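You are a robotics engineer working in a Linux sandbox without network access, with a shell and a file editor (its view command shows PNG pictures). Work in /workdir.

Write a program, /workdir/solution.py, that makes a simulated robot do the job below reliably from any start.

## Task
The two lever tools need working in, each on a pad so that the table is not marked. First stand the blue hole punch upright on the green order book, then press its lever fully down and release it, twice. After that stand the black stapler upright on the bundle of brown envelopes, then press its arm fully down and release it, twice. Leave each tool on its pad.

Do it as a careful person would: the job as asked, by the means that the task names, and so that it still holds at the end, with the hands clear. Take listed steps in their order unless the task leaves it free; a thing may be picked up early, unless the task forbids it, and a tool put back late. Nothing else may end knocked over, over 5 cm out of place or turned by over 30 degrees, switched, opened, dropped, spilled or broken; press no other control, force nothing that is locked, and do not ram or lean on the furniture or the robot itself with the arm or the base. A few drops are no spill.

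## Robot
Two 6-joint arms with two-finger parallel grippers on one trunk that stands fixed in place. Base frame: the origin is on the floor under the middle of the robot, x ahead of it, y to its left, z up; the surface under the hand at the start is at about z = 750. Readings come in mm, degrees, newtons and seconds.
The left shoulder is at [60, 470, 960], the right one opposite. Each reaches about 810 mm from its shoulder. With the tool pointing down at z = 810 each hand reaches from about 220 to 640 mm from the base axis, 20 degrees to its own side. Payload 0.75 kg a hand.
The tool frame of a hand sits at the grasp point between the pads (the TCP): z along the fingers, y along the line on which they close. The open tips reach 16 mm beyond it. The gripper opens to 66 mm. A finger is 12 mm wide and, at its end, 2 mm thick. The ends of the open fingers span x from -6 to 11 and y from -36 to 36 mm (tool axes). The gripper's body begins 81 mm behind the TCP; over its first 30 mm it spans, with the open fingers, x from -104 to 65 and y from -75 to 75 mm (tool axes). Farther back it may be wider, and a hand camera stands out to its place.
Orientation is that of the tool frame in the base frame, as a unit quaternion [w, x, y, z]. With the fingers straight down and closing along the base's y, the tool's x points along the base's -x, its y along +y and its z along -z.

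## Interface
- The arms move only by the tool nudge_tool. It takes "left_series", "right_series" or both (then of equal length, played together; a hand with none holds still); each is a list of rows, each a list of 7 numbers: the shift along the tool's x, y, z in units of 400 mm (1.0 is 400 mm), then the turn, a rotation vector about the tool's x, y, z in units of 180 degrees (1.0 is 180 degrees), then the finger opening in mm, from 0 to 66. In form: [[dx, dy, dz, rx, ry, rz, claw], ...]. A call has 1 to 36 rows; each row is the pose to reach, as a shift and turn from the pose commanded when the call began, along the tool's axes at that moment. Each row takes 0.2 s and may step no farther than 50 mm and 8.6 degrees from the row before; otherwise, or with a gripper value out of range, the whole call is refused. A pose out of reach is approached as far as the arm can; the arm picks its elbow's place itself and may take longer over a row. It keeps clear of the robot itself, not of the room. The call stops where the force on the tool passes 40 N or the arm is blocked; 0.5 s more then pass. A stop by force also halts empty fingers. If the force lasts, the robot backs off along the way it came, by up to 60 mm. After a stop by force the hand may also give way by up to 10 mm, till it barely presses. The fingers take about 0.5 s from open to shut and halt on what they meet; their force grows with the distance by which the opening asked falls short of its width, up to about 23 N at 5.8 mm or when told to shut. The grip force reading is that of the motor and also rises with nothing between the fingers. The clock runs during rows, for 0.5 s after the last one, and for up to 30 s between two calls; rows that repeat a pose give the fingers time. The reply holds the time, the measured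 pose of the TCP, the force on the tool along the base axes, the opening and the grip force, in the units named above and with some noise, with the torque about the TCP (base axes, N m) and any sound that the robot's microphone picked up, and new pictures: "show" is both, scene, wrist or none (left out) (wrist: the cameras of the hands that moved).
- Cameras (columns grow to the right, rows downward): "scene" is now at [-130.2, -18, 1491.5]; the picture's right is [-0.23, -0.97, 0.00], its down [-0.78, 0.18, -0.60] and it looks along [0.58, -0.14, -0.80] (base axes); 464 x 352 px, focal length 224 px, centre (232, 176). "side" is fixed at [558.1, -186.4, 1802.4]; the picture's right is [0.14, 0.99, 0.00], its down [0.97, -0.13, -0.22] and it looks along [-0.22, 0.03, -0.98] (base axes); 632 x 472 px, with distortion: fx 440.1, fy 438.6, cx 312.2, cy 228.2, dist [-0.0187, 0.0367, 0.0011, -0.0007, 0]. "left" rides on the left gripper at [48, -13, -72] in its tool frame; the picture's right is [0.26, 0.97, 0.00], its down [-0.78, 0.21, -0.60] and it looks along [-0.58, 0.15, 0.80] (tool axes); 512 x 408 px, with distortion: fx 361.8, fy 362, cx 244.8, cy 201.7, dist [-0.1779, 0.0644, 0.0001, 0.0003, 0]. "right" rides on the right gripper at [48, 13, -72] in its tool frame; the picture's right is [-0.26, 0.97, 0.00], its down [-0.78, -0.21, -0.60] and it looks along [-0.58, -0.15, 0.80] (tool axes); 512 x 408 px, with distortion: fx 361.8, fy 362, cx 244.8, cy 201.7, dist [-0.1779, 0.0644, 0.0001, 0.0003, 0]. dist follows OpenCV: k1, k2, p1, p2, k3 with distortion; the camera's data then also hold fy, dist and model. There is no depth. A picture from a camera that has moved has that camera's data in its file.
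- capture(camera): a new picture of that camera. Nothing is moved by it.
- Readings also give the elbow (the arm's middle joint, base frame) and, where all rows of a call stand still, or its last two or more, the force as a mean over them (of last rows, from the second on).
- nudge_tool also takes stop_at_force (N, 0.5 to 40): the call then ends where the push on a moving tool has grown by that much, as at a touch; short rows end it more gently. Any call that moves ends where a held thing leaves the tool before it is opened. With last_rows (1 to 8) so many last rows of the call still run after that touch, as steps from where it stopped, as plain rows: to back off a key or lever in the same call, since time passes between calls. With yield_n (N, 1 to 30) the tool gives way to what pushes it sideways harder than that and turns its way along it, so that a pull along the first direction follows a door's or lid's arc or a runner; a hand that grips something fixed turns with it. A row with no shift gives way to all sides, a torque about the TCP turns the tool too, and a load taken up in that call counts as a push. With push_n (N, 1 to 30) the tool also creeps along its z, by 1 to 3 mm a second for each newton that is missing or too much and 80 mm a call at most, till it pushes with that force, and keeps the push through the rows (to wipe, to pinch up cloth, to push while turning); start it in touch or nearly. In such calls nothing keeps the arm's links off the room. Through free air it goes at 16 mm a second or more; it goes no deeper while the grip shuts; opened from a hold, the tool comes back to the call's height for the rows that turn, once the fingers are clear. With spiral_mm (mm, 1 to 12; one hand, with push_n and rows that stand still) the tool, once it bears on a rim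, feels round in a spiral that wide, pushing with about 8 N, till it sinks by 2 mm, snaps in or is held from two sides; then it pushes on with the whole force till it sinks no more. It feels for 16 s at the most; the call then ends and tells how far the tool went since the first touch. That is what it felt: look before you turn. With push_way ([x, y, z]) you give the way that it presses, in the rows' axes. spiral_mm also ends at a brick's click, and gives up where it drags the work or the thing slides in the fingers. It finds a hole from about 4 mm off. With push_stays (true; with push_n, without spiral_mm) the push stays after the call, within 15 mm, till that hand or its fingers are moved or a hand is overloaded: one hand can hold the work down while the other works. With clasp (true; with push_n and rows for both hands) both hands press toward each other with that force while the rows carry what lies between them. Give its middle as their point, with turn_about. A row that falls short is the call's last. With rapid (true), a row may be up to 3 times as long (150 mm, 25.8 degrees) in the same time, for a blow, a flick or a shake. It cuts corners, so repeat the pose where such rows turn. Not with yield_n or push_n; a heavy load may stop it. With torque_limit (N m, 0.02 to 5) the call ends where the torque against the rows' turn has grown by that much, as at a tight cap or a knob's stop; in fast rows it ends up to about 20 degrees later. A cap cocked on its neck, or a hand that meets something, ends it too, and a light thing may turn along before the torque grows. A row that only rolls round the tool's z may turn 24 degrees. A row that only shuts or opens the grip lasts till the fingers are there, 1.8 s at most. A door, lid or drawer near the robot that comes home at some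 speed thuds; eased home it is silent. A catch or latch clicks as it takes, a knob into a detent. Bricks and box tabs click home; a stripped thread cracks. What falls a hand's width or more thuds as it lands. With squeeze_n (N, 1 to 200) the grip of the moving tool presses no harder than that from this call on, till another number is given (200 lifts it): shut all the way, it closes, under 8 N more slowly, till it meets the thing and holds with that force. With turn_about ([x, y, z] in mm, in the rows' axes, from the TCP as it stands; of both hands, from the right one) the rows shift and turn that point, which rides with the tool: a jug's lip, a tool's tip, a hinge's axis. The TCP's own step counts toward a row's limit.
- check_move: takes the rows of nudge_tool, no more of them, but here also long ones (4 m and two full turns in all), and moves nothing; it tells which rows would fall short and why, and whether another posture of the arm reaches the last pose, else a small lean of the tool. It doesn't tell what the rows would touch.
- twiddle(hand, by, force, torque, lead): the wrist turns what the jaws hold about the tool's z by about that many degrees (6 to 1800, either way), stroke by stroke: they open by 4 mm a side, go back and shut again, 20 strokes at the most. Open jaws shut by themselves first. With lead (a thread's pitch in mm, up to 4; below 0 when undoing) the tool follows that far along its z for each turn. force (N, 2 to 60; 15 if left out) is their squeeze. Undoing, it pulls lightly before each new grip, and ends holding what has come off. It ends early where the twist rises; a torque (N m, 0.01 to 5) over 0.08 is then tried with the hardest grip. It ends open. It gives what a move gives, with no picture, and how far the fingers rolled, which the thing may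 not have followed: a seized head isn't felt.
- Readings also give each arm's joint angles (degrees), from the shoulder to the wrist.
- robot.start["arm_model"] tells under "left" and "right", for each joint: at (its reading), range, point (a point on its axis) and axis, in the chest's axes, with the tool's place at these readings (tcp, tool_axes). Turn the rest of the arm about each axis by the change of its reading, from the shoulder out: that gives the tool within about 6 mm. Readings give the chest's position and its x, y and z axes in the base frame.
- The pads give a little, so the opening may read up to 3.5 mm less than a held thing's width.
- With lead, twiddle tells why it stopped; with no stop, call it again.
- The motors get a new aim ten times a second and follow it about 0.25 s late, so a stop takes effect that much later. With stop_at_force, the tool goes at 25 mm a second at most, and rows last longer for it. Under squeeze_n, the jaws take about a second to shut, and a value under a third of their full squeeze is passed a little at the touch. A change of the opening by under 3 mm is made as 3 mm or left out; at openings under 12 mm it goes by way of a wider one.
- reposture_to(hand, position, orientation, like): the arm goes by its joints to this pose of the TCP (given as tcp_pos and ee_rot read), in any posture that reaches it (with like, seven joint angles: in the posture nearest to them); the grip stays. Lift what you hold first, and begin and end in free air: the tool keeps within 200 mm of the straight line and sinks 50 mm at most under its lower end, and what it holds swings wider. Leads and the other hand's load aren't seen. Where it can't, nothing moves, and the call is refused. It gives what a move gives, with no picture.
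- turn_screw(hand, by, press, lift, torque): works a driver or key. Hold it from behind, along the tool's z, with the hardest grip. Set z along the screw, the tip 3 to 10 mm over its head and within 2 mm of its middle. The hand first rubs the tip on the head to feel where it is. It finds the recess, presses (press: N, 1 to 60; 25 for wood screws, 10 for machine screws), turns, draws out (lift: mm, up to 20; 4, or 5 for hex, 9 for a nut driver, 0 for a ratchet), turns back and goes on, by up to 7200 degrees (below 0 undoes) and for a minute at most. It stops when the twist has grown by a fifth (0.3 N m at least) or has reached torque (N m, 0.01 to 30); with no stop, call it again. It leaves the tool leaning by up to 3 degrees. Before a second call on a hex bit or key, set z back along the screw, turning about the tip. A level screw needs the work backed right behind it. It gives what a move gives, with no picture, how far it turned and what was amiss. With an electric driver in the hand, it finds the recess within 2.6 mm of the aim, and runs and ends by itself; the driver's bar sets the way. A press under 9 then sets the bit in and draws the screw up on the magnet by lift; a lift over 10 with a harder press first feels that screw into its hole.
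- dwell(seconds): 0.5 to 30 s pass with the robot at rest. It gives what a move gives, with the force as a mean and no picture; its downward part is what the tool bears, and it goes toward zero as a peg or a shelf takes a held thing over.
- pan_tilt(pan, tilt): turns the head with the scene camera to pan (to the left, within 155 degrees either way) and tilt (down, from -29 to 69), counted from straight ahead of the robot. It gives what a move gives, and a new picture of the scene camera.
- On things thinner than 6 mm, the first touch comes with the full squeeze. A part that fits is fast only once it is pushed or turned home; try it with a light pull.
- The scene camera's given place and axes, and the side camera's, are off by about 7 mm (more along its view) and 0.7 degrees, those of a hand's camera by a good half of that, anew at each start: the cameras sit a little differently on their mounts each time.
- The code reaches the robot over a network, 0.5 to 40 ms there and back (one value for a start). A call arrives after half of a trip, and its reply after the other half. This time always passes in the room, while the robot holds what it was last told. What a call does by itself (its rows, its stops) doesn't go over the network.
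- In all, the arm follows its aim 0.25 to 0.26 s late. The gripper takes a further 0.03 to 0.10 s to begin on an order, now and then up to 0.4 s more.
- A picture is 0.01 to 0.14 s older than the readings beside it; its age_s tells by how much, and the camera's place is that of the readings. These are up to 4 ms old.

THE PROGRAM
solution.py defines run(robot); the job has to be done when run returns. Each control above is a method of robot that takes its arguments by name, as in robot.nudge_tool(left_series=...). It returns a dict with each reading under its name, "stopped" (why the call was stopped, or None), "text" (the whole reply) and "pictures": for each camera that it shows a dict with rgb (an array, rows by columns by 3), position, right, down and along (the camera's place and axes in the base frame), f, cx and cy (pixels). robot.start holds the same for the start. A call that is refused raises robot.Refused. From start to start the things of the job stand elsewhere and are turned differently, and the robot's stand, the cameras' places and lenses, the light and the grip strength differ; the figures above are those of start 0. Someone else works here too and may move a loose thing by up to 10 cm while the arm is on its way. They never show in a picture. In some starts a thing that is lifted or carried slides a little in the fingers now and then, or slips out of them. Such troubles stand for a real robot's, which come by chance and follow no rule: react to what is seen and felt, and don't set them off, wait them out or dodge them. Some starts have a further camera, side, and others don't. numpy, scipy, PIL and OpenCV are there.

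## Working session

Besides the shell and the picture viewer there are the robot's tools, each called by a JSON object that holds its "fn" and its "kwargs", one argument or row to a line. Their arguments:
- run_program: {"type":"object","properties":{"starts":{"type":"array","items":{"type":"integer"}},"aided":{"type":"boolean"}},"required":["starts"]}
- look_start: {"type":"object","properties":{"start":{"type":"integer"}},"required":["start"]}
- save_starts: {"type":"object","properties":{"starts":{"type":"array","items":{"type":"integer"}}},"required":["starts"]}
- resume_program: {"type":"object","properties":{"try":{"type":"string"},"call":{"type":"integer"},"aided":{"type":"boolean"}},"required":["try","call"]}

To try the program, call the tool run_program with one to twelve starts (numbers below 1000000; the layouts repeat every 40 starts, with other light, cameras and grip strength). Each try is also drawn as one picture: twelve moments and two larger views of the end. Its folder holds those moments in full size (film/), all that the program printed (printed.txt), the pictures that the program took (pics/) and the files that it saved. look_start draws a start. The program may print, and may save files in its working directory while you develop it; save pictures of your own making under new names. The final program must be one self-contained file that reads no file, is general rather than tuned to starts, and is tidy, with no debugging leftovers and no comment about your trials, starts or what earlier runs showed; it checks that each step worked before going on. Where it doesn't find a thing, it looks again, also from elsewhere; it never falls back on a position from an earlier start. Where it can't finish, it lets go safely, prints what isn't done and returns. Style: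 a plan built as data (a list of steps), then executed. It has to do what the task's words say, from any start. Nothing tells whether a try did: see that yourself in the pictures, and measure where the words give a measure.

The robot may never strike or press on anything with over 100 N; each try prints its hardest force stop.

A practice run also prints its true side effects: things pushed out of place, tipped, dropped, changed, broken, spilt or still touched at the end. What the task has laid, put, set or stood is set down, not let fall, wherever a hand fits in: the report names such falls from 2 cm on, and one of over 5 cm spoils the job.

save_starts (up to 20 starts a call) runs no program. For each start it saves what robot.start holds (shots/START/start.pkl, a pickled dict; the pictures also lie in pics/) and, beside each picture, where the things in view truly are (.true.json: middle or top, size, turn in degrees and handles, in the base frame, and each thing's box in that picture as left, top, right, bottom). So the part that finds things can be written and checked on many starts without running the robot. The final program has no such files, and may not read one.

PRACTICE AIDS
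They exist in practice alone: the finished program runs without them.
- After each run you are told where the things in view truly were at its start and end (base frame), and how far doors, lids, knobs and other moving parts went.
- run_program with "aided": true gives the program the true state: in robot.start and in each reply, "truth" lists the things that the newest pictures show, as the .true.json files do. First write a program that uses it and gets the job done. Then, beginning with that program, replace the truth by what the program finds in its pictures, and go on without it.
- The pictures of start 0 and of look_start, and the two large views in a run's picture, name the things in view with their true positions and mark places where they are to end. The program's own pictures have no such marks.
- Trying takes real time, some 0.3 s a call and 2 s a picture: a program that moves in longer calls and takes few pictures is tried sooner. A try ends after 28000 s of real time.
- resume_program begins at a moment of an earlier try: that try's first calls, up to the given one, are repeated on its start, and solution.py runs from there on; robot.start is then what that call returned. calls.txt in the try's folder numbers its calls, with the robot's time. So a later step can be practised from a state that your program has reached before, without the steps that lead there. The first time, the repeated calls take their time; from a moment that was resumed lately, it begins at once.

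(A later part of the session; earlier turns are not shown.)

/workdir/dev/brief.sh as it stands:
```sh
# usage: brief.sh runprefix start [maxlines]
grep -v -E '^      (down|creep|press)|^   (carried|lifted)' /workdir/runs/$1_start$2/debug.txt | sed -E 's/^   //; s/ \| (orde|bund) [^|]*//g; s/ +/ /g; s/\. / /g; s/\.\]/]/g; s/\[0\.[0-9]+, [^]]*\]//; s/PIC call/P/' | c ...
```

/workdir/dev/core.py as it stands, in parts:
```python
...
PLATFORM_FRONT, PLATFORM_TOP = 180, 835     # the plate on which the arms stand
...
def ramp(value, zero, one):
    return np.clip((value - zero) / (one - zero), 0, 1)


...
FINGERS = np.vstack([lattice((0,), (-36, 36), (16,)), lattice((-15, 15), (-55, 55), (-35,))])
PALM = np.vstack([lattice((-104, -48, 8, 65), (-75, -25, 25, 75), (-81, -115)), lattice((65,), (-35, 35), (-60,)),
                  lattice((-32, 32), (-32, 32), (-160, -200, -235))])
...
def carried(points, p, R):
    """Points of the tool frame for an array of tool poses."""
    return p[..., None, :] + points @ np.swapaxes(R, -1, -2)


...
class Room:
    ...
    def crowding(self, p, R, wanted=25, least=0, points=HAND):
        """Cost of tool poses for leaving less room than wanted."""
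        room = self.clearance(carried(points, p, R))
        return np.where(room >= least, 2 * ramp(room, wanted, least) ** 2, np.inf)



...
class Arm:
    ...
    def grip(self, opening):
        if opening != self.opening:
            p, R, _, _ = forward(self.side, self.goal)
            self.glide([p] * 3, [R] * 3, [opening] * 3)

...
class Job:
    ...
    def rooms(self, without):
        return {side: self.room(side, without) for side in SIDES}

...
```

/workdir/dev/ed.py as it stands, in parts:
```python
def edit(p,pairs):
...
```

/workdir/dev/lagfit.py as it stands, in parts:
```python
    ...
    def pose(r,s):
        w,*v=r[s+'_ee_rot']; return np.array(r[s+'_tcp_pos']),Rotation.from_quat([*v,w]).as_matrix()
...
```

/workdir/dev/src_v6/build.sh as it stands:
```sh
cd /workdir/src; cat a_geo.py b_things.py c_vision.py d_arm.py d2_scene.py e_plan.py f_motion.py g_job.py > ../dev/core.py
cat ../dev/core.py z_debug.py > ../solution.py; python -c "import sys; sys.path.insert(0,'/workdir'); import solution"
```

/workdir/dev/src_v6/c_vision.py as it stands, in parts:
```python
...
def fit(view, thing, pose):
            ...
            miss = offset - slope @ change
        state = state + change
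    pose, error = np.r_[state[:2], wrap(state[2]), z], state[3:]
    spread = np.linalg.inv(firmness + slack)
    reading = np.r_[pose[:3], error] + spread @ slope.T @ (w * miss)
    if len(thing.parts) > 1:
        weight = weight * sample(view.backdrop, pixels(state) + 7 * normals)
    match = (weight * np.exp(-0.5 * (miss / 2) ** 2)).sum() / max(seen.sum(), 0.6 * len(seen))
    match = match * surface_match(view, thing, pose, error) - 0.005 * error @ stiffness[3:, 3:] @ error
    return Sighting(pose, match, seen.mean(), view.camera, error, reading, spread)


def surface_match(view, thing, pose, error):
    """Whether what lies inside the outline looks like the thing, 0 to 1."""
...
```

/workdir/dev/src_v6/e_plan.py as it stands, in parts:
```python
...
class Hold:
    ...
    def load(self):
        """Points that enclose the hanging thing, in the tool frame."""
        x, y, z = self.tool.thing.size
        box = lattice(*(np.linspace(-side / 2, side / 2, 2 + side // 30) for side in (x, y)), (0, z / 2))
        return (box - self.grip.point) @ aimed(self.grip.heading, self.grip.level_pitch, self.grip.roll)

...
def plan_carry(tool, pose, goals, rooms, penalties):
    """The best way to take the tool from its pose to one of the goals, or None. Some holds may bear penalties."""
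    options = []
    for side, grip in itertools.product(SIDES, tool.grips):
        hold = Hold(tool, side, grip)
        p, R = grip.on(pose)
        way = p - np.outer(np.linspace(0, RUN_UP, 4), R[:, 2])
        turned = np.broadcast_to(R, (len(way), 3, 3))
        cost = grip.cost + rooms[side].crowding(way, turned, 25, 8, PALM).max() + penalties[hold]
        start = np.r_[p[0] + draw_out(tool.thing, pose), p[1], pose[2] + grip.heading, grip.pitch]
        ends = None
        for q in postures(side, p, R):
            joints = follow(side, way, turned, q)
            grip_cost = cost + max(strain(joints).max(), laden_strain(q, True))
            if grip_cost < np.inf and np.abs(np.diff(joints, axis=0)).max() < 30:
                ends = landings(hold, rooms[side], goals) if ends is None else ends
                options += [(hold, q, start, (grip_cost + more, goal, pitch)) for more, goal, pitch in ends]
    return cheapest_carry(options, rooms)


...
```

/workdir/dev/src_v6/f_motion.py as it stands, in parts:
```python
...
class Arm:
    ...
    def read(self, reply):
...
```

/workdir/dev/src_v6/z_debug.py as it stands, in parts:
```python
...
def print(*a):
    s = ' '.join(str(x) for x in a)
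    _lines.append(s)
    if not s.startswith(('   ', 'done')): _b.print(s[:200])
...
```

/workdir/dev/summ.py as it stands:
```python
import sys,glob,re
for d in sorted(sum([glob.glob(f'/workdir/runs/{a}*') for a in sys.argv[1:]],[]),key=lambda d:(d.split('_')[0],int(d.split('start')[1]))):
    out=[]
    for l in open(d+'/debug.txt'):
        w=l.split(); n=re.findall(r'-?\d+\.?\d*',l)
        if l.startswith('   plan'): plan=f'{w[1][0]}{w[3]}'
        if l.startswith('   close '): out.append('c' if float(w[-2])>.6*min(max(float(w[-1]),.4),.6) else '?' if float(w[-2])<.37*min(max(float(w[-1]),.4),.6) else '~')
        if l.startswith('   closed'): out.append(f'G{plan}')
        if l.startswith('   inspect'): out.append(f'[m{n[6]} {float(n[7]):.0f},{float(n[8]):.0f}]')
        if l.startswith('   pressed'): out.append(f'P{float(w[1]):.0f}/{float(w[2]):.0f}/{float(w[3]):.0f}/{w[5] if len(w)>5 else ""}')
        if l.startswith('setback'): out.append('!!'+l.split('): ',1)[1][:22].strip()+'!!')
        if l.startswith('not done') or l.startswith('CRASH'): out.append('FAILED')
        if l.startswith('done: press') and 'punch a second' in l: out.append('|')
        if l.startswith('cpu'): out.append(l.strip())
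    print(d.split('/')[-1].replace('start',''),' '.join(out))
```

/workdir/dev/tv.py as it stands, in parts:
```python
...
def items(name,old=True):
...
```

```bash
cd /workdir && cat src/a_geo.py src/f_motion.py; python - <<'E'
import glob,json
import numpy as np
rows=[]
for d in sorted(glob.glob('shots/*')):
    f=glob.glob(d+'/**/*scene.true.json',recursive=True)
    if not f: continue
    rows.append((d,f[0]))
print(len(rows), rows[:2])
print(open(rows[0][1]).read()[:900])
E
```

```text
"""Stand the hole punch and the stapler on their pads and work each lever twice.

Lengths are in mm and angles in degrees, in the robot's base frame, unless a name says otherwise.
The pose of a thing is the array [x, y, yaw, z of its underside].
"""
import itertools
import math
from collections import Counter
from dataclasses import dataclass, replace
from functools import cached_property, partial

import cv2
import numpy as np
from scipy.spatial.transform import Rotation

TABLE_Z = 750.0
PLATFORM_FRONT, PLATFORM_TOP = 180, 835     # the plate on which the arms stand
GAP_END = 300                               # up to here the head may look down between that plate and the table
UP = np.array([0.0, 0.0, 1.0])
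SIDES = ("left", "right")


class Setback(Exception):
    """A step did not work; the message says what was seen or felt."""


# ---------------------------------------------------------------- geometry

def unit(v):
    return np.asarray(v, float) / np.linalg.norm(v)


def wrap(angle, period=360):
    return (angle + period / 2) % period - period / 2


def from_rotvec(v):
    return Rotation.from_rotvec(v).as_matrix()


def to_rotvec(R):
    return Rotation.from_matrix(R).as_rotvec()


def about(axis, degrees):
    """Rotation matrices about the x (0), y (1) or z (2) axis, for one angle or an array of them."""
    a = np.radians(degrees)
    i, j = (axis + 1) % 3, (axis + 2) % 3
    R = np.zeros(np.shape(a) + (3, 3))
    R[..., axis, axis] = 1
    R[..., i, i] = R[..., j, j] = np.cos(a)
    R[..., j, i] = np.sin(a)
    R[..., i, j] = -np.sin(a)
    return R


def aimed(heading, pitch, roll):
    """Tool orientation whose fingers point along a heading, so many degrees below level."""
    return about(2, heading) @ about(1, 90 + np.asarray(pitch)) @ about(2, roll)


def straight(p0, R0, p1, R1, step, turn_step):
    """Evenly spaced poses after one pose up to another, no farther apart than the steps."""
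    turn = to_rotvec(R1 @ R0.T)
    count = max(1, math.ceil(math.dist(p0, p1) / step), math.ceil(math.degrees(np.linalg.norm(turn)) / turn_step))
    shares = np.arange(1, count + 1)[:, None] / count
    return p0 + shares * (p1 - p0), from_rotvec(shares * turn) @ R0


def origin(pose):
    return np.array([pose[0], pose[1], pose[3]])


def placed(points, pose):
    return np.asarray(points, float) @ about(2, pose[2]).T + origin(pose)


def same_place(a, b, within):
    """Whether two poses are alike; the two ends of a thing aren't told apart."""
    return math.dist(a[:2], b[:2]) < within and abs(wrap(a[2] - b[2], 180)) < 15 and a[3] == b[3]


def lattice(xs, ys, zs):
    return np.array(list(itertools.product(xs, ys, zs)), float)


def ramp(value, zero, one):
    return np.clip((value - zero) / (one - zero), 0, 1)


# ---------------------------------------------------------------- moving an arm

class Arm:
    """One arm. Its joints are soft, so the pose that it is told (aim) leads the one that is wanted (goal)."""

    def __init__(self, robot, side):
        self.robot, self.side = robot, side
        self.opening, self.weight = 66, 0.0
        self.offsets = np.zeros(6)      # of the joints from their readings
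        self.way = np.zeros(6)          # that each joint last went, -1 to 1
        self.read(robot.start)
        self.aim, self.goal = forward(side, self.angles)[:2], self.q
        self.rest = postures(side, SHOULDERS[side] + [150, 0, 10], aimed(0, 90, 0))[0]

    def read(self, reply):
        self.tcp = np.array(reply[self.side + "_tcp_pos"], float)
        self.angles = np.delete(reply[self.side + "_joint angles"], 2) * MIRROR[self.side]
        self.width = reply[self.side + "_gripper_width"]
        self.push = reply[self.side + "_force"][2]
        self.force = np.linalg.norm(reply[self.side + "_force"])
        self.thud = "thud" in str(reply.get("heard"))
        if reply["stopped"]:
            self.aim, self.goal = forward(self.side, self.angles)[:2], self.q
            raise Setback(reply["stopped"])

    def correct(self, offsets):
        self.goal, self.offsets = self.goal + offsets - self.offsets, offsets

    def call(self, control, **arguments):
        try:
            return getattr(self.robot, control)(**arguments)
        except self.robot.Refused as refusal:
            self.goal = self.q
            raise Setback(str(refusal)) from None

    @property
    def q(self):
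        return self.angles + self.offsets

    @property
    def p(self):
        return self.tcp + forward(self.side, self.q)[0] - forward(self.side, self.angles)[0]

    @property
    def R(self):
        return forward(self.side, self.q)[1]

    @property
    def target(self):
        return forward(self.side, self.goal)[0]

    @property
    def miss(self):
        return self.p - self.target

    def at_rest(self):
        return (np.abs(self.q - self.rest) < [5, 5, 5, 12, 12, 12]).all()

    def lead(self, q):
        """Make a posture the goal; gives the angles that the joints have to be told for it."""
        self.way = np.clip(self.way + (q - self.goal) / 0.1, -1, 1)
        self.goal = q
        return q - self.offsets + trailing(self.side, q, self.way, self.weight)

    def glide(self, ps, Rs, openings=None):
        """Go through closely spaced tool poses."""
        path = follow(self.side, np.array(ps), np.array(Rs), self.goal)
        aims = [(*self.aim, self.opening)]
        for q, opening in zip(path, [self.opening] * len(path) if openings is None else openings):
            p, R, _, _ = forward(self.side, self.lead(q))
            aims += [(*pose, opening) for pose in zip(*straight(*aims[-1][:2], p, R, 32, 6.5))]
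        for first in range(1, len(aims), 30):
            p0, R0 = self.aim
            part = aims[first:first + 30]
            rows = [[*map(float, R0.T @ (p - p0) / 400), *map(float, to_rotvec(R0.T @ R) / math.pi), float(opening)]
                    for p, R, opening in part]
            reply = self.call("nudge_tool", **{self.side + "_series": rows + rows[-1:]})
            self.aim, self.opening = part[-1][:2], part[-1][2]
            self.read(reply)

    def move(self, p, R=None, step=20):
        """Go straight to a tool pose."""
        p0, R0, _, _ = forward(self.side, self.goal)
        self.glide(*straight(p0, R0, p, R0 if R is None else R, step, 5))

    def shift(self, by, step=20):
        self.move(self.target + by, step=step)

    def grip(self, opening):
        if opening != self.opening:
            p, R, _, _ = forward(self.side, self.goal)
            self.glide([p] * 3, [R] * 3, [opening] * 3)

    def creep(self, p, step):
        """Go straight to a point in short legs, and stop if something holds the hand back."""
        start, R, _, _ = forward(self.side, self.goal)
        for point in straight(start, R, p, R, step, 5)[0]:
            self.move(point)
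            print("      creep", self.miss.round(1))
            if max(self.miss[2], self.miss @ unit(start - p)) > 5:
                raise Setback("the fingers met something on their way")

    def lower(self, lowest):
        """Go down in small steps till something bears the hand's load, or to the lowest height."""
        for _ in range(50):
            self.shift(-3 * UP)
            print("      down", self.p[2], self.miss.round(1), self.push)
            if self.miss[2] > 6 or self.p[2] < lowest:
                break

    def release(self, by):
        """Open the fingers gradually, while the hand shifts by so much."""
        self.goal, self.weight = self.q, 0.0
        p, R, _, _ = forward(self.side, self.q)
        count = 6 + int(np.linalg.norm(by) / 6)
        openings = np.linspace(self.width + 4, min(self.width + 45, 66), count)
        self.glide(np.linspace(p, p + by, count), [R] * count, openings)

    def tip_over(self, turn, height):
        """Turn a plate that is pinched at this height about its lower edge, and go on to push it past its balance."""
        self.goal, self.weight = self.q, 0.0
        p, R, _, _ = forward(self.side, self.q)
        turns = from_rotvec(np.linspace(0, 1, 12)[:, None] * turn)
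        self.glide(p + height * (turns[:, :, 2] - UP), turns @ R)
        self.grip(14)
        self.shift(11 * unit(np.cross(turn, UP)) - 8 * UP, step=3)
        self.shift(-25 * self.R[:, 2], step=4)

    def withdraw(self):
        """Leave a thing: upward if the fingers are at its sides, else back along them."""
        self.shift(RUN_UP * (UP if abs(self.R[2, 1]) < 0.25 else -self.R[:, 2]), step=14)

    def back_off(self, room):
        """Draw the fingers well back, as far as room and reach allow, lest they hook a thing that has been moved."""
        p, R, _, _ = forward(self.side, self.goal)
        way = p - np.outer(np.arange(15, 91, 15), R[:, 2])
        turned = np.broadcast_to(R, (len(way), 3, 3))
        joints = follow(self.side, way, turned, self.goal)
        clearance = room.clearance(carried(PALM, way, turned))
        free = (clearance >= min(8, room.clearance(carried(PALM, p, R)))) & (strain(joints) < np.inf)
        count = np.cumprod(free & (np.abs(np.diff(joints, axis=0, prepend=[self.goal])).max(1) < 25)).sum()
        if count:
            self.glide(way[:count], turned[:count])

    def push_home(self, top, stroke, force):
        """Push a lever from its top along its stroke till it stays put under the force.

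        True if it went all the way: by its sound, by its travel from the touch on, or by the height of its stop.
        """
        self.move(top + 14 * UP, step=10)
        yielding, full = give(self.side, self.goal), -stroke[2]
        touch, push, heard, free, record = self.p[2], 0, False, [], []
        lowest = top[2] - full - 14
        for depth in np.arange(-11, full + 120, 3):
            aside = np.clip((touch - self.p[2]) / full, 0, 1) * stroke - max(push, 0) * yielding
            self.move(top + np.r_[aside[:2], -depth])
            push, height = self.miss[2] / yielding[2], self.p[2]
            print("      press", (self.p - top).round(1), self.miss.round(1), self.push, round(push, 1), round(self.force))
            record.append((push, height))
            free += [self.miss[2]] * (len(free) < 3)
            heard = heard or self.thud
            if self.miss[2] < min(np.median(free), 1) + 1.7:
                touch = height
            stays = push > force and all(was - height < 1.5 for less, was in record if less > push - 5)
            if stays or push > 1.5 * force or self.force > 35 or height < lowest:
                break
        print("   pressed", round(touch - self.p[2], 1), round(self.p[2] - top[2], 1), round(push, 1), self.push, round(self.force), heard)
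        travel, sunk = (touch - height) / full, (top[2] - height) / full
        return height > lowest and (heard or 0.5 < travel < 1.7 or 0.9 < sunk < 1.45)

    def swing(self, q):
        """Go by the joints to a posture, in legs that stay close to the straight line."""
        path = np.linspace(self.q, q, 13)
        p = forward(self.side, path)[0]
        stray = np.linalg.norm(p - np.linspace(p[0], p[-1], len(p)), axis=1).max()
        if stray > 140 or p[:, 2].min() < min(p[0, 2], p[-1, 2]) - 30:
            self.swing(path[6])
            return self.swing(q)
        told = np.clip(self.lead(q), JOINT_LOW - 1, JOINT_HIGH + 1)
        p, R, _, _ = forward(self.side, told)
        *xyz, w = map(float, Rotation.from_matrix(R).as_quat())
        reply = self.call("reposture_to", hand=self.side, position=[float(v) for v in p], orientation=[w, *xyz],
                          like=[float(angle) for angle in np.insert(told * MIRROR[self.side], 2, 0)])
        self.aim = (p, R)
        self.read(reply)

    def travel(self, q, room):
        """Take the empty hand to a posture by a free way."""
        last = self.q
        for posture in plan_travel(self.side, room, self.q, q):
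            if np.abs(posture - last).max() > 0.01:
                self.swing(posture)
            last = posture

    def view(self, scene):
        self.read(self.robot.dwell(seconds=0.5))
        picture = self.robot.capture(camera=self.side)["pictures"][self.side]
        return View(picture, partial(scene.camera, self.side, picture, self.angles), self)
120 [('shots/0', 'shots/0/pics/000_scene.true.json'), ('shots/1', 'shots/1/pics/000_scene.true.json')]
{"time_s": 0.0, "things": [{"name": "hole punch", "centre": [350.0, -402.0, 769.0], "size": [115.0, 105.0, 38.0], "yaw": -7.0, "tilt": 0, "foot_top_z": [750.0, 788.0], "box": [280, 161, 311, 187]}, {"name": "order book", "centre": [615.0, -286.0, 756.0], "size": [155.0, 210.0, 13.0], "yaw": 92.0, "tilt": 0, "foot_top_z": [750.0, 763.0], "box": [229, 119, 273, 156]}, {"name": "hole punch lever", "centre": [349.0, -412.0, 808.0], "handles": [[345.0, -439.0, 822.0]], "moves": "turns", "axis": [0.99, -0.13, 0.0], "pivot": [354.0, -373.0, 784.0], "now": -0.0, "shut_open": [0.0, 16.0], "box": [286, 154, 313, 181]}, {"name": "stapler", "centre": [307.0, -37.0, 766.0], "size": [150.0, 38.0, 32.0], "yaw": -62.0, "tilt": 0, "foot_top_z": [750.0, 782.0], "box": [192, 191, 227, 215]}, {"name": "bundle of envelopes", "centre": [558.0, 37.0, 757.0], "size": [224.0, 114.0, 14.0], "yaw": -147.0, "tilt":
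```

```bash
cd /workdir && python - <<'E'
import glob,json
import numpy as np
lo={}
for d in sorted(glob.glob('shots/*')):
    for f in glob.glob(d+'/pics/*.true.json'):
        for t in json.load(open(f))['things']:
            if t['name'] in ('hole punch','stapler','order book','bundle of envelopes'):
                lo.setdefault(t['name'],set()).add((t['centre'][0],t['centre'][1],t['yaw'],int(d.split('/')[1])%40))
for n,v in lo.items():
    print(n,sorted(v)[:6])
E
cd dev && python - <<'E'
from ed import edit
edit('c_vision.py',[("""    match = match * surface_match(view, thing, pose, error) - 0.005 * error @ stiffness[3:, 3:] @ error
""","""    match *= ramp(pose[0], PLATFORM_FRONT, PLATFORM_FRONT + 20)     # the robot's own stand is dark, too
    match = match * surface_match(view, thing, pose, error) - 0.005 * error @ stiffness[3:, 3:] @ error
""")])
edit('e_plan.py',[("""        cost = grip.cost + rooms[side].crowding(way, turned, 25, 8, PALM).max() + penalties[hold]
""","""        if (carried(FINGERS, way, turned)[..., ::2] < [PLATFORM_FRONT, PLATFORM_TOP]).all(-1).any():
            continue
        cost = grip.cost + rooms[side].crowding(way, turned, 25, 8, PALM).max() + penalties[hold]
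""")])
E
cd .. && sh src/build.sh && diff -r src dev/src_v6 | head -30; cat dev/hb.py | head -40
```

```text
hole punch [(269.0, -97.0, 101.0, 32), (270.0, -148.0, 7.0, 38), (270.0, -148.0, 8.0, 38), (275.0, -412.0, 65.0, 10), (277.0, -184.0, -163.0, 37), (283.0, -181.0, 168.0, 12)]
order book [(471.0, -81.0, 3.0, 4), (483.0, -171.0, 177.0, 14), (508.0, -79.0, 89.0, 16), (513.0, -111.0, -91.0, 38), (515.0, -97.0, -97.0, 19), (518.0, -189.0, -93.0, 26)]
stapler [(246.0, 387.0, 169.0, 17), (259.0, 155.0, -83.0, 15), (265.0, 246.0, 106.0, 19), (268.0, 150.0, 114.0, 32), (270.0, 19.0, -85.0, 6), (279.0, 75.0, 107.0, 26)]
bundle of envelopes [(406.0, 496.0, 54.0, 17), (408.0, 95.0, 97.0, 26), (449.0, 131.0, -5.0, 15), (490.0, 133.0, 18.0, 13), (499.0, 136.0, 143.0, 19), (501.0, 104.0, 67.0, 14)]
diff -r src/c_vision.py dev/src_v6/c_vision.py
194d193
<     match *= ramp(pose[0], PLATFORM_FRONT, PLATFORM_FRONT + 20)     # the robot's own stand is dark, too
diff -r src/e_plan.py dev/src_v6/e_plan.py
138,139d137
<         if (carried(FINGERS, way, turned)[..., ::2] < [PLATFORM_FRONT, PLATFORM_TOP]).all(-1).any():
<             continue
# head-view benchmark: per thing, the match at the true pose, and the best right and wrong sightings of the search
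from vs import *
import multiprocessing as mp
H=pickle.load(open('/workdir/dev/heads.pkl','rb'))
def hview(h):
    sc=Scene(); v=View(h['pic'],partial(sc.camera,'scene',h['pic']))
    for s in SIDES:
        for solid in arm_bulk(s,h['q'][s]): v.hide(solid)
    return v
ONLY=[BY[n] for n in BY if len(sys.argv)<3 or n[:4] in sys.argv[2]]
def one(k):
    cv2.setNumThreads(1); h=H[k]; v=hview(h); out={}
    for th in THINGS:
        if th.name not in h['truth']: continue
        tp=truepose(h['truth'],th); at=fit(v,th,tp)
        ok=lambda s:math.dist(s.pose[:2],tp[:2])<42 and abs(wrap(s.pose[2]-tp[2],180))<15
        if th in ONLY:
            ss=search(v,th,WORK_AREA,112,tries=12)
            w=max((s for s in ss if not ok(s)),key=lambda s:s.match,default=None)
            out[th.name]=dict(at=at.match*ok(at),seen=at.seen,right=max([s.match for s in ss if ok(s)]+[0]),wrong=w.match if w else 0,wpose=w.pose if w else None,pose=at.pose,error=at.error)
        if ok(at) and at.match>SURE[th]: v.hide_thing(th,at)
    return out
def report(R):
    for th in ONLY:
        r=[(H[k]['name'],x[th.name]) for k,x in enumerate(R) if th.name in x]
        vis=[(n,x) for n,x in r if x['seen']>.85]
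        print(th.name,len(r),'visible',len(vis),'right pct',np.percentile([x['right'] for n,x in vis],[0,3,10,25,50]).round(2)*100,'wrong pct',np.percentile([x['wrong'] for n,x in r],[50,90,97,100]).round(2)*100)
        print('  missed',[(n,int(x['at']*100),int(x['right']*100)) for n,x in vis if x['right']<=SURE[th]])
        print('  fooled',[(n,int(x['right']*100),int(x['wrong']*100)) for n,x in r if x['wrong']>max(SURE[th],x['right'])])
if __name__=='__main__':
    with mp.Pool(2) as P: R=P.map(one,range(len(H)),chunksize=4)
    pickle.dump(R,open(sys.argv[1],'wb')); report(R)
```

{"fn": "run_program", "kwargs": {
  "starts": [2057,1217,1257,1297,1215,1219,1232,1206,1226,1238,1237,1212],
  "aided": true
}}

```text
start 2057: the program ran to its end; ended at 350 s after 234 calls; force stops 0; side effects: none; picture: runs/038_start2057/film.png
truly, at the start (base frame, mm): hole punch middle [455.0, 151.0, 769.0], turned 97.0 degrees; order book middle [660.0, 332.0, 756.0], turned 150.0 degrees; hole punch lever middle [466.0, 153.0, 808.0], turned to -0.0 degrees (shut 0.0, open 16.0); stapler middle [246.0, 387.0, 766.0], turned 169.0 degrees; bundle of envelopes middle [406.0, 496.0, 757.0], turned 54.0 degrees; stapler arm middle [245.0, 387.0, 791.0], turned to -0.0 degrees (shut 0.0, open 9.0); owl pouch middle [315.0, 687.0, 759.0], its own corners [[180.0, 665.0, 759.0], [278.0, 558.0, 769.0], [318.0, 564.0, 750.0], [446.0, 814.0, 762.0]], 97% lying open; toothbrush middle [534.0, 611.0, 758.0], turned 115.0 degrees; tag cord middle [557.0, 618.0, 751.0]; tag cord middle [587.0, 492.0, 753.0]; tag cord middle [587.0, 475.0, 751.0]; tag cord middle [590.0, 573.0, 758.0]; tag cord middle [600.0, 505.0, 754.0]; tag cord middle [602.0, 505.0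, 752.0]; tag cord middle [604.0, 522.0, 755.0]
truly, at the end (base frame, mm): hole punch middle [667.0, 335.0, 782.0], turned 153.0 degrees; order book middle [662.0, 332.0, 756.0], turned 150.0 degrees; hole punch lever middle [672.0, 344.0, 821.0], turned to -0.0 degrees (shut 0.0, open 16.0); stapler middle [404.0, 493.0, 780.0], turned -126.0 degrees; bundle of envelopes middle [406.0, 496.0, 757.0], turned 54.0 degrees; stapler arm middle [404.0, 492.0, 805.0], turned to -0.0 degrees (shut 0.0, open 9.0); owl pouch middle [315.0, 687.0, 759.0], its own corners [[180.0, 665.0, 759.0], [278.0, 558.0, 769.0], [318.0, 564.0, 750.0], [446.0, 814.0, 762.0]], 97% lying open; toothbrush middle [534.0, 611.0, 758.0], turned 115.0 degrees; tag cord middle [587.0, 492.0, 753.0]; tag cord middle [587.0, 475.0, 751.0]; tag cord middle [557.0, 618.0, 751.0]; tag cord middle [590.0, 573.0, 758.0]; tag cord middle [600.0, 505.0, 754.0]; tag cord middle [596.0, 533.0, 752.0]; tag cord middle [602.0, 505.0, 752.0]; tag cord middle [604.0, 522.0, 755.0]
truly, parts that move: hole punch lever turns from 0 (shut) to 16 (open) degrees: -0 at the start, -0 to 16 on the way, -0 at the end; stapler arm turns from 0 (shut) to 9 (open) degrees: -0 at the start, -0 to 9 on the way, -0 at the end
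setback (stand the stapler on the envelopes): the stapler isn't seen where it was
setback (stand the stapler on the envelopes): the stapler isn't seen where it was

start 1217: the program ran to its end; ended at 223 s after 189 calls; force stops 0; side effects: none; picture: runs/038_start1217/film.png
truly, at the start (base frame, mm): hole punch middle [455.0, 151.0, 769.0], turned 97.0 degrees; order book middle [660.0, 332.0, 756.0], turned 150.0 degrees; hole punch lever middle [466.0, 153.0, 808.0], turned to -0.0 degrees (shut 0.0, open 16.0); stapler middle [246.0, 387.0, 766.0], turned 169.0 degrees; bundle of envelopes middle [406.0, 496.0, 757.0], turned 54.0 degrees; stapler arm middle [245.0, 387.0, 791.0], turned to -0.0 degrees (shut 0.0, open 9.0); owl pouch middle [315.0, 687.0, 759.0], its own corners [[180.0, 665.0, 759.0], [278.0, 558.0, 769.0], [318.0, 564.0, 750.0], [446.0, 814.0, 762.0]], 97% lying open; toothbrush middle [534.0, 611.0, 758.0], turned 115.0 degrees; tag cord middle [557.0, 618.0, 751.0]; tag cord middle [587.0, 492.0, 753.0]; tag cord middle [587.0, 475.0, 751.0]; tag cord middle [590.0, 573.0, 758.0]; tag cord middle [596.0, 533.0, 752.0]; tag cord middle [600.0, 505.0, 754.0]; tag cord middle [602.0, 505.0, 752.0]; tag cord middle [604.0, 522.0, 755.0]
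truly, at the end (base frame, mm): hole punch middle [669.0, 337.0, 782.0], turned 153.0 degrees; order book middle [662.0, 332.0, 756.0], turned 150.0 degrees; hole punch lever middle [673.0, 346.0, 821.0], turned to -0.0 degrees (shut 0.0, open 16.0); stapler middle [404.0, 491.0, 780.0], turned -127.0 degrees; bundle of envelopes middle [406.0, 496.0, 757.0], turned 54.0 degrees; stapler arm middle [404.0, 490.0, 805.0], turned to -0.0 degrees (shut 0.0, open 9.0); owl pouch middle [315.0, 687.0, 759.0], its own corners [[180.0, 665.0, 759.0], [278.0, 558.0, 769.0], [318.0, 564.0, 750.0], [446.0, 814.0, 762.0]], 97% lying open; toothbrush middle [534.0, 611.0, 758.0], turned 115.0 degrees; tag cord middle [587.0, 492.0, 753.0]; tag cord middle [587.0, 475.0, 751.0]; tag cord middle [557.0, 618.0, 751.0]; tag cord middle [590.0, 573.0, 758.0]; tag cord middle [600.0, 505.0, 754.0]; tag cord middle [596.0, 533.0, 752.0]; tag cord middle [602.0, 505.0, 752.0]
truly, parts that move: hole punch lever turns from 0 (shut) to 16 (open) degrees: -0 at the start, -0 to 16 on the way, -0 at the end; stapler arm turns from 0 (shut) to 9 (open) degrees: -0 at the start, -0 to 9 on the way, -0 at the end

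start 1257: the program ran to its end; ended at 221 s after 187 calls; force stops 0; side effects: none; picture: runs/038_start1257/film.png
truly, at the start (base frame, mm): hole punch middle [455.0, 151.0, 769.0], turned 97.0 degrees; order book middle [660.0, 332.0, 756.0], turned 150.0 degrees; hole punch lever middle [466.0, 153.0, 808.0], turned to -0.0 degrees (shut 0.0, open 16.0); stapler middle [246.0, 387.0, 766.0], turned 169.0 degrees; bundle of envelopes middle [406.0, 496.0, 757.0], turned 54.0 degrees; stapler arm middle [245.0, 387.0, 791.0], turned to -0.0 degrees (shut 0.0, open 9.0); owl pouch middle [315.0, 687.0, 759.0], its own corners [[180.0, 665.0, 759.0], [278.0, 558.0, 769.0], [318.0, 564.0, 750.0], [446.0, 814.0, 762.0]], 97% lying open; toothbrush middle [534.0, 611.0, 758.0], turned 115.0 degrees; tag cord middle [557.0, 618.0, 751.0]; tag cord middle [587.0, 492.0, 753.0]; tag cord middle [587.0, 475.0, 751.0]; tag cord middle [590.0, 573.0, 758.0]; tag cord middle [600.0, 505.0, 754.0]; tag cord middle [602.0, 505.0, 752.0]; tag cord middle [604.0, 522.0, 755.0]
truly, at the end (base frame, mm): hole punch middle [665.0, 339.0, 782.0], turned 154.0 degrees; order book middle [662.0, 332.0, 756.0], turned 150.0 degrees; hole punch lever middle [670.0, 349.0, 821.0], turned to -0.0 degrees (shut 0.0, open 16.0); stapler middle [404.0, 490.0, 780.0], turned -126.0 degrees; bundle of envelopes middle [406.0, 496.0, 757.0], turned 54.0 degrees; stapler arm middle [403.0, 489.0, 805.0], turned to -0.0 degrees (shut 0.0, open 9.0); owl pouch middle [315.0, 687.0, 759.0], its own corners [[180.0, 665.0, 759.0], [278.0, 558.0, 769.0], [318.0, 564.0, 750.0], [446.0, 814.0, 762.0]], 97% lying open; toothbrush middle [534.0, 611.0, 758.0], turned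 115.0 degrees; tag cord middle [587.0, 492.0, 753.0]; tag cord middle [557.0, 618.0, 751.0]; tag cord middle [590.0, 573.0, 758.0]; tag cord middle [596.0, 533.0, 752.0]
truly, parts that move: hole punch lever turns from 0 (shut) to 16 (open) degrees: -0 at the start, -0 to 16 on the way, -0 at the end; stapler arm turns from 0 (shut) to 9 (open) degrees: -0 at the start, -0 to 9 on the way, -0 at the end

start 1297: the program ran to its end; ended at 229 s after 190 calls; force stops 0; side effects: none; picture: runs/038_start1297/film.png
truly, at the start (base frame, mm): hole punch middle [455.0, 151.0, 769.0], turned 97.0 degrees; order book middle [660.0, 332.0, 756.0], turned 150.0 degrees; hole punch lever middle [466.0, 153.0, 808.0], turned to -0.0 degrees (shut 0.0, open 16.0); stapler middle [246.0, 387.0, 766.0], turned 169.0 degrees; bundle of envelopes middle [406.0, 496.0, 757.0], turned 54.0 degrees; stapler arm middle [245.0, 387.0, 791.0], turned to -0.0 degrees (shut 0.0, open 9.0); owl pouch middle [315.0, 687.0, 759.0], its own corners [[180.0, 665.0, 759.0], [278.0, 558.0, 769.0], [318.0, 564.0, 750.0], [446.0, 814.0, 762.0]], 97% lying open; toothbrush middle [534.0, 611.0, 758.0], turned 115.0 degrees; tag cord middle [557.0, 618.0, 751.0]; tag cord middle [587.0, 492.0, 753.0]; tag cord middle [587.0, 475.0, 751.0]; tag cord middle [590.0, 573.0, 758.0]; tag cord middle [596.0, 533.0, 752.0]; tag cord middle [600.0, 505.0, 754.0]; tag cord middle [602.0, 505.0, 752.0]; tag cord middle [604.0, 522.0, 755.0]
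truly, at the end (base frame, mm): hole punch middle [669.0, 337.0, 782.0], turned 152.0 degrees; order book middle [662.0, 332.0, 756.0], turned 150.0 degrees; hole punch lever middle [674.0, 346.0, 821.0], turned to -0.0 degrees (shut 0.0, open 16.0); stapler middle [406.0, 495.0, 780.0], turned -127.0 degrees; bundle of envelopes middle [406.0, 496.0, 757.0], turned 54.0 degrees; stapler arm middle [405.0, 494.0, 805.0], turned to -0.0 degrees (shut 0.0, open 9.0); owl pouch middle [315.0, 687.0, 759.0], its own corners [[180.0, 665.0, 759.0], [278.0, 558.0, 769.0], [318.0, 564.0, 750.0], [446.0, 814.0, 762.0]], 97% lying open; toothbrush middle [534.0, 611.0, 758.0], turned 115.0 degrees; tag cord middle [587.0, 492.0, 753.0]; tag cord middle [587.0, 475.0, 751.0]; tag cord middle [557.0, 618.0, 751.0]; tag cord middle [590.0, 573.0, 758.0]; tag cord middle [600.0, 505.0, 754.0]; tag cord middle [596.0, 533.0, 752.0]; tag cord middle [602.0, 505.0, 752.0]
truly, parts that move: hole punch lever turns from 0 (shut) to 16 (open) degrees: -0 at the start, -0 to 16 on the way, -0 at the end; stapler arm turns from 0 (shut) to 9 (open) degrees: -0 at the start, -0 to 9 on the way, -0 at the end

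start 1215: the program ran to its end; ended at 245 s after 201 calls; force stops 0; side effects: none; picture: runs/038_start1215/film.png
truly, at the start (base frame, mm): hole punch middle [349.0, -215.0, 769.0], turned 26.0 degrees; order book middle [610.0, -171.0, 756.0], turned -7.0 degrees; hole punch lever middle [354.0, -224.0, 808.0], turned to -0.0 degrees (shut 0.0, open 16.0); stapler middle [259.0, 155.0, 766.0], turned -83.0 degrees; bundle of envelopes middle [449.0, 131.0, 757.0], turned -5.0 degrees; stapler arm middle [259.0, 154.0, 791.0], turned to -0.0 degrees (shut 0.0, open 9.0); owl pouch middle [708.0, 313.0, 759.0], its own corners [[598.0, 392.0, 759.0], [591.0, 248.0, 769.0], [624.0, 224.0, 750.0], [891.0, 310.0, 762.0]], 97% lying open
truly, at the end (base frame, mm): hole punch middle [615.0, -174.0, 782.0], turned -97.0 degrees; order book middle [611.0, -171.0, 756.0], turned -7.0 degrees; hole punch lever middle [605.0, -173.0, 821.0], turned to -0.0 degrees (shut 0.0, open 16.0); stapler middle [448.0, 130.0, 780.0], turned -4.0 degrees; bundle of envelopes middle [452.0, 129.0, 757.0], turned -5.0 degrees; stapler arm middle [450.0, 130.0, 805.0], turned to -0.0 degrees (shut 0.0, open 9.0)
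truly, parts that move: hole punch lever turns from 0 (shut) to 16 (open) degrees: -0 at the start, -0 to 16 on the way, -0 at the end; stapler arm turns from 0 (shut) to 9 (open) degrees: -0 at the start, -0 to 9 on the way, -0 at the end

start 1219: the program ran to its end; ended at 237 s after 197 calls; force stops 0; side effects: none; picture: runs/038_start1219/film.png
truly, at the start (base frame, mm): hole punch middle [287.0, -74.0, 769.0], turned 97.0 degrees; order book middle [515.0, -97.0, 756.0], turned -97.0 degrees; hole punch lever middle [297.0, -73.0, 808.0], turned to -0.0 degrees (shut 0.0, open 16.0); stapler middle [265.0, 246.0, 766.0], turned 106.0 degrees; bundle of envelopes middle [499.0, 136.0, 757.0], turned 143.0 degrees; stapler arm middle [265.0, 247.0, 791.0], turned to -0.0 degrees (shut 0.0, open 9.0)
truly, at the end (base frame, mm): hole punch middle [516.0, -105.0, 782.0], turned -13.0 degrees; order book middle [516.0, -96.0, 756.0], turned -97.0 degrees; hole punch lever middle [513.0, -116.0, 821.0], turned to -0.0 degrees (shut 0.0, open 16.0); stapler middle [496.0, 137.0, 780.0], turned 143.0 degrees; bundle of envelopes middle [498.0, 136.0, 757.0], turned 143.0 degrees; stapler arm middle [495.0, 138.0, 805.0], turned to -0.0 degrees (shut 0.0, open 9.0)
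truly, parts that move: hole punch lever turns from 0 (shut) to 16 (open) degrees: -0 at the start, -0 to 16 on the way, -0 at the end; stapler arm turns from 0 (shut) to 9 (open) degrees: -0 at the start, -0 to 9 on the way, -0 at the end

start 1232: the program ran to its end; ended at 248 s after 205 calls; force stops 0; side effects: none; picture: runs/038_start1232/film.png
truly, at the start (base frame, mm): hole punch middle [269.0, -97.0, 769.0], turned 101.0 degrees; order book middle [593.0, -65.0, 756.0], turned 176.0 degrees; hole punch lever middle [279.0, -95.0, 808.0], turned to -0.0 degrees (shut 0.0, open 16.0); stapler middle [268.0, 150.0, 766.0], turned 114.0 degrees; bundle of envelopes middle [586.0, 170.0, 757.0], turned -6.0 degrees; stapler arm middle [267.0, 151.0, 791.0], turned to -0.0 degrees (shut 0.0, open 9.0); owl pouch middle [708.0, 363.0, 759.0], its own corners [[597.0, 442.0, 759.0], [591.0, 298.0, 769.0], [624.0, 274.0, 750.0], [891.0, 360.0, 762.0]], 97% lying open; tag cord middle [751.0, 20.0, 751.0]; tag cord middle [763.0, 33.0, 753.0]
truly, at the end (base frame, mm): hole punch middle [587.0, -69.0, 782.0], turned -5.0 degrees; order book middle [594.0, -64.0, 756.0], turned 176.0 degrees; hole punch lever middle [586.0, -79.0, 821.0], turned to -0.0 degrees (shut 0.0, open 16.0); stapler middle [596.0, 167.0, 780.0], turned -6.0 degrees; bundle of envelopes middle [590.0, 168.0, 757.0], turned -6.0 degrees; stapler arm middle [597.0, 167.0, 805.0], turned to -0.0 degrees (shut 0.0, open 9.0)
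truly, parts that move: hole punch lever turns from 0 (shut) to 16 (open) degrees: -0 at the start, -0 to 16 on the way, -0 at the end; stapler arm turns from 0 (shut) to 9 (open) degrees: -0 at the start, -0 to 9 on the way, -0 at the end

start 1206: the program ran to its end; ended at 279 s after 219 calls; force stops 0; side effects: none; picture: runs/038_start1206/film.png
truly, at the start (base frame, mm): hole punch middle [324.0, -231.0, 769.0], turned -16.0 degrees; order book middle [558.0, -199.0, 756.0], turned -27.0 degrees; hole punch lever middle [321.0, -241.0, 808.0], turned to -0.0 degrees (shut 0.0, open 16.0); stapler middle [270.0, 19.0, 766.0], turned -85.0 degrees; bundle of envelopes middle [539.0, 45.0, 757.0], turned 152.0 degrees; stapler arm middle [270.0, 18.0, 791.0], turned to -0.0 degrees (shut 0.0, open 9.0)
truly, at the end (base frame, mm): hole punch middle [562.0, -199.0, 782.0], turned -117.0 degrees; order book middle [559.0, -199.0, 756.0], turned -28.0 degrees; hole punch lever middle [553.0, -195.0, 821.0], turned to -0.0 degrees (shut 0.0, open 16.0); stapler middle [539.0, 45.0, 780.0], turned -26.0 degrees; bundle of envelopes middle [540.0, 44.0, 757.0], turned 152.0 degrees; stapler arm middle [540.0, 44.0, 805.0], turned to -0.0 degrees (shut 0.0, open 9.0)
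truly, parts that move: hole punch lever turns from 0 (shut) to 16 (open) degrees: -0 at the start, -0 to 16 on the way, -0 at the end; stapler arm turns from 0 (shut) to 9 (open) degrees: -0 at the start, -0 to 9 on the way, -0 at the end

start 1226: the program ran to its end; ended at 227 s after 189 calls; force stops 0; side effects: none; picture: runs/038_start1226/film.png
truly, at the start (base frame, mm): hole punch middle [308.0, -174.0, 769.0], turned 113.0 degrees; order book middle [518.0, -189.0, 756.0], turned -93.0 degrees; hole punch lever middle [317.0, -170.0, 808.0], turned to -0.0 degrees (shut 0.0, open 16.0); stapler middle [279.0, 75.0, 766.0], turned 107.0 degrees; bundle of envelopes middle [408.0, 95.0, 757.0], turned 97.0 degrees; stapler arm middle [279.0, 76.0, 791.0], turned to -0.0 degrees (shut 0.0, open 9.0); wave pouch middle [622.0, -431.0, 759.0], its own corners [[505.0, -360.0, 762.0], [509.0, -506.0, 766.0], [552.0, -527.0, 762.0], [806.0, -418.0, 762.0]], 96% lying open
truly, at the end (base frame, mm): hole punch middle [517.0, -196.0, 782.0], turned -10.0 degrees; order book middle [518.0, -189.0, 756.0], turned -93.0 degrees; hole punch lever middle [515.0, -206.0, 821.0], turned to -0.0 degrees (shut 0.0, open 16.0); stapler middle [410.0, 95.0, 780.0], turned 98.0 degrees; bundle of envelopes middle [409.0, 95.0, 757.0], turned 97.0 degrees; stapler arm middle [410.0, 97.0, 805.0], turned to -0.0 degrees (shut 0.0, open 9.0)
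truly, parts that move: hole punch lever turns from 0 (shut) to 16 (open) degrees: -0 at the start, -0 to 16 on the way, -0 at the end; stapler arm turns from 0 (shut) to 9 (open) degrees: -0 at the start, -0 to 9 on the way, -0 at the end

start 1238: the program ran to its end; ended at 235 s after 202 calls; force stops 0; side effects: none; picture: runs/038_start1238/film.png
truly, at the start (base frame, mm): hole punch middle [270.0, -148.0, 769.0], turned 8.0 degrees; order book middle [513.0, -111.0, 756.0], turned -91.0 degrees; hole punch lever middle [271.0, -158.0, 808.0], turned to -0.0 degrees (shut 0.0, open 16.0); stapler middle [316.0, 29.0, 766.0], turned -127.0 degrees; bundle of envelopes middle [520.0, 125.0, 757.0], turned 163.0 degrees; stapler arm middle [315.0, 28.0, 791.0], turned to -0.0 degrees (shut 0.0, open 9.0)
truly, at the end (base frame, mm): hole punch middle [513.0, -109.0, 782.0], turned 1.0 degrees; order book middle [514.0, -110.0, 756.0], turned -91.0 degrees; hole punch lever middle [513.0, -119.0, 821.0], turned to -0.0 degrees (shut 0.0, open 16.0); stapler middle [528.0, 125.0, 780.0], turned -16.0 degrees; bundle of envelopes middle [522.0, 123.0, 757.0], turned 163.0 degrees; stapler arm middle [529.0, 125.0, 805.0], turned to -0.0 degrees (shut 0.0, open 9.0)
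truly, parts that move: hole punch lever turns from 0 (shut) to 16 (open) degrees: -0 at the start, -0 to 16 on the way, -0 at the end; stapler arm turns from 0 (shut) to 9 (open) degrees: -0 at the start, -0 to 9 on the way, -0 at the end

start 1237: the program ran to its end; ended at 317 s after 244 calls; force stops 0; side effects: none; picture: runs/038_start1237/film.png
truly, at the start (base frame, mm): hole punch middle [277.0, -184.0, 769.0], turned -163.0 degrees; order book middle [608.0, -254.0, 756.0], turned 104.0 degrees; hole punch lever middle [274.0, -174.0, 808.0], turned to -0.0 degrees (shut 0.0, open 16.0); stapler middle [373.0, -15.0, 766.0], turned 161.0 degrees; bundle of envelopes middle [590.0, 29.0, 757.0], turned -109.0 degrees; stapler arm middle [372.0, -15.0, 791.0], turned to -0.0 degrees (shut 0.0, open 9.0)
truly, at the end (base frame, mm): hole punch middle [612.0, -247.0, 782.0], turned -76.0 degrees; order book middle [609.0, -253.0, 756.0], turned 104.0 degrees; hole punch lever middle [601.0, -250.0, 821.0], turned to -0.0 degrees (shut 0.0, open 16.0); stapler middle [595.0, 24.0, 780.0], turned 56.0 degrees; bundle of envelopes middle [591.0, 30.0, 757.0], turned -109.0 degrees; stapler arm middle [596.0, 25.0, 805.0], turned to -0.0 degrees (shut 0.0, open 9.0)
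truly, parts that move: hole punch lever turns from 0 (shut) to 16 (open) degrees: -0 at the start, -0 to 16 on the way, -0 at the end; stapler arm turns from 0 (shut) to 9 (open) degrees: -0 at the start, -0 to 9 on the way, -0 at the end

start 1212: the program ran to its end; ended at 262 s after 213 calls; force stops 0; side effects: none; picture: runs/038_start1212/film.png
truly, at the start (base frame, mm): hole punch middle [283.0, -181.0, 769.0], turned 168.0 degrees; order book middle [569.0, -56.0, 756.0], turned -7.0 degrees; hole punch lever middle [285.0, -171.0, 808.0], turned to -0.0 degrees (shut 0.0, open 16.0); stapler middle [339.0, 171.0, 766.0], turned 103.0 degrees; bundle of envelopes middle [624.0, 189.0, 757.0], turned 170.0 degrees; stapler arm middle [339.0, 172.0, 791.0], turned to -0.0 degrees (shut 0.0, open 9.0)
truly, at the end (base frame, mm): hole punch middle [569.0, -54.0, 782.0], turned -95.0 degrees; order book middle [570.0, -55.0, 756.0], turned -7.0 degrees; hole punch lever middle [559.0, -53.0, 821.0], turned to -0.0 degrees (shut 0.0, open 16.0); stapler middle [620.0, 188.0, 780.0], turned 170.0 degrees; bundle of envelopes middle [624.0, 189.0, 757.0], turned 170.0 degrees; stapler arm middle [619.0, 188.0, 805.0], turned to -0.0 degrees (shut 0.0, open 9.0)
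truly, parts that move: hole punch lever turns from 0 (shut) to 16 (open) degrees: -0 at the start, -0 to 16 on the way, -0 at the end; stapler arm turns from 0 (shut) to 9 (open) degrees: -0 at the start, -0 to 9 on the way, -0 at the end
```

```bash
cd /workdir/dev && python summ.py 038 2>&1 | tail -20; sh brief.sh 038 2057 | grep -v "^P " | sed -n 22,70p
```

```text
038_1206 c Gr17 [m21 1,1] P22/-18/19/29 P18/-18/20/31 | ~ ~ Gl55 [m31 -2,4] P16/-15/12/22 P16/-15/14/24 cpu 39
038_1212 c Gr44 [m17 -3,0] P20/-15/20/24 P21/-16/19/26 | c Gl55 [m32 -3,-4] P13/-13/12/15 P14/-13/13/21 cpu 27
038_1215 c Gr24 [m20 2,-4] P20/-16/19/27 P19/-16/19/27 | c Gl90 [m31 -4,-2] P6/-13/12/22 P14/-13/15/23 cpu 27
038_1217 ~ Gl33 [m9 8,4] P20/-14/19/26 P20/-14/19/26 | c Gl90 [m32 -3,-2] P8/-11/14/26 P8/-11/14/26 cpu 30
038_1219 c Gr54 [m13 1,-4] P20/-17/19/29 P20/-17/19/29 | c Gl75 [m33 -3,-1] P14/-10/13/24 P14/-10/13/25 cpu 27
038_1226 c Gr54 [m16 -1,-1] P19/-18/20/29 P19/-19/19/30 | c Gl90 [m31 5,-0] P12/-10/12/23 P11/-10/12/22 cpu 27
038_1232 c Gr33 [m12 -5,-3] P22/-17/18/26 P21/-17/18/25 | c Gl65 [m32 3,-3] P12/-9/13/25 P15/-10/12/25 cpu 26
038_1237 c Gr64 [m15 3,3] P20/-18/20/29 P20/-18/20/29 | c Gl65 ~ Gr32 [m16 4,-4] P12/-11/13/14 P14/-13/13/17 cpu 43
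038_1238 c Gr17 [m17 3,4] P20/-19/18/29 P20/-18/18/30 | c Gl75 [m31 4,1] P11/-14/14/27 P11/-14/14/26 cpu 26
038_1257 ~ Gl33 [m13 4,6] P21/-14/19/26 P20/-15/18/25 | c Gl90 [m31 -4,-2] P9/-12/13/23 P5/-12/13/24 cpu 29
038_1297 c Gl33 [m10 7,4] P20/-15/19/26 P20/-15/20/26 | c Gl90 [m34 -3,1] P11/-11/14/26 P10/-11/14/27 cpu 31
038_2057 c Gl33 [m10 7,2] P20/-18/19/27 P20/-18/18/24 | !!the stapler isn't seen!! !!the stapler isn't seen!! c Gl90 [m34 -3,0] P11/-12/12/22 P9/-12/12/23 cpu 99
!! call 73 nudge_tool 94.7 ['heard: thud'] 
pressed 20.4 -17.8 18.6 26.3 27 True
done: press the hole punch a first time
look hole punch [659 336 153 763] 0.76  0.87
glance order book [651 334 -30 750] 0.38 0.25
!! call 103 nudge_tool 125.7 ['heard: thud'] 
pressed 20.0 -18.0 18.5 23.6 24 True
done: press the hole punch a second time
look bundle of envelopes [405 498 53 750] 0.85  0.73
look stapler [243 47 135 750] 0.14  0.8
look stapler [259 31 135 750] 0.13 [-0.0, -0.0, -0.0, -0.0, -0.0, 0.13] 0.93
look stapler [227 3 129 750] 0.17  0.52
look stapler [238 -9 127 750] 0.12  0.62
setback (stand the stapler on the envelopes): the stapler isn't seen where it was
survey hole punch [684 344 153 750] 0.79 1.0
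survey stapler [252 -10 -45 750] 0.62 0.7
survey order book [655 332 -30 750] 0.83 0.69
survey bundle of envelopes [401 496 54 750] 0.65 1.0
survey stapler [246 8 -43 750] 0.69 0.68
lie [(array([ 223., -39., -168., 750]), 0.16), (array([ 216., -38., -175., 750]), 0.23), (array([214., -33., 12., 750]), 0.16)]
lie [(array([192., -13., 78., 750]), 0.0), (array([ 221., 65., -136., 750]), 0.0), (array([ 218., 52., -127., 750]), 0.0)]
setback (stand the stapler on the envelopes): the stapler isn't seen where it was
survey hole punch [683 343 153 750] 0.79 1.0
survey stapler [ 600 557 -107 750] 0.4 1.0
survey order book [657 331 -31 750] 0.87 0.67
survey bundle of envelopes [401 496 54 750] 0.65 1.0
survey stapler [ 597 559 -100 750] 0.39 1.0
survey stapler [711 45 137 750] 0.37 1.0
survey stapler [363 662 48 750] 0.4 1.0
survey stapler [240 384 169 750] 0.82 0.63
lie [(array([239., 389., 169., 750]), 0.83), (array([240., 380., -11., 750]), 0.35), (array([256., 396., -12., 750]), 0.37)]
look stapler [244 383 169 750] 0.55  1.0
glance bundle of envelopes [408 493 54 750] 0.09 0.1
look stapler [243 386 169 750] 0.84  0.86
glance bundle of envelopes [399 489 54 750] 0.72 0.81
plan left 180 90 0 [402 492 233 764] 0.6 [-25 1 152 0 27 -14] [ 3 13 121 0 46 -50] z [53 53 53 53 53 53]
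close 42 [-5 1 -0] 0.73 0.56
closed 32.4 [-0.1 0.4 -0.2]
pad [1 2 0 0] 0.61 0.61 0.7
set [401.3 492 804.8] [0.7 2.1 2.8] 10.7 32.4
look stapler [ 402 490 -127 764] 0.81  1.0
glance bundle of envelopes [408 492 53 750] 0.43 0.55
look bundle of envelopes [408 492 53 750] 0.43  0.55
inspect [404 492 53 750] 0 0 margin 34 off [ -3 0 -180 14]
done: stand the stapler on the envelopes
look stapler [ 401 489 -127 764] 0.78  0.82
glance bundle of envelopes [404 493 53 750] 0.78 0.58
!! call 210 nudge_tool 322.5 ['heard: thud'] 
pressed 10.9 -12.0 12.1 21.6 22 True
```

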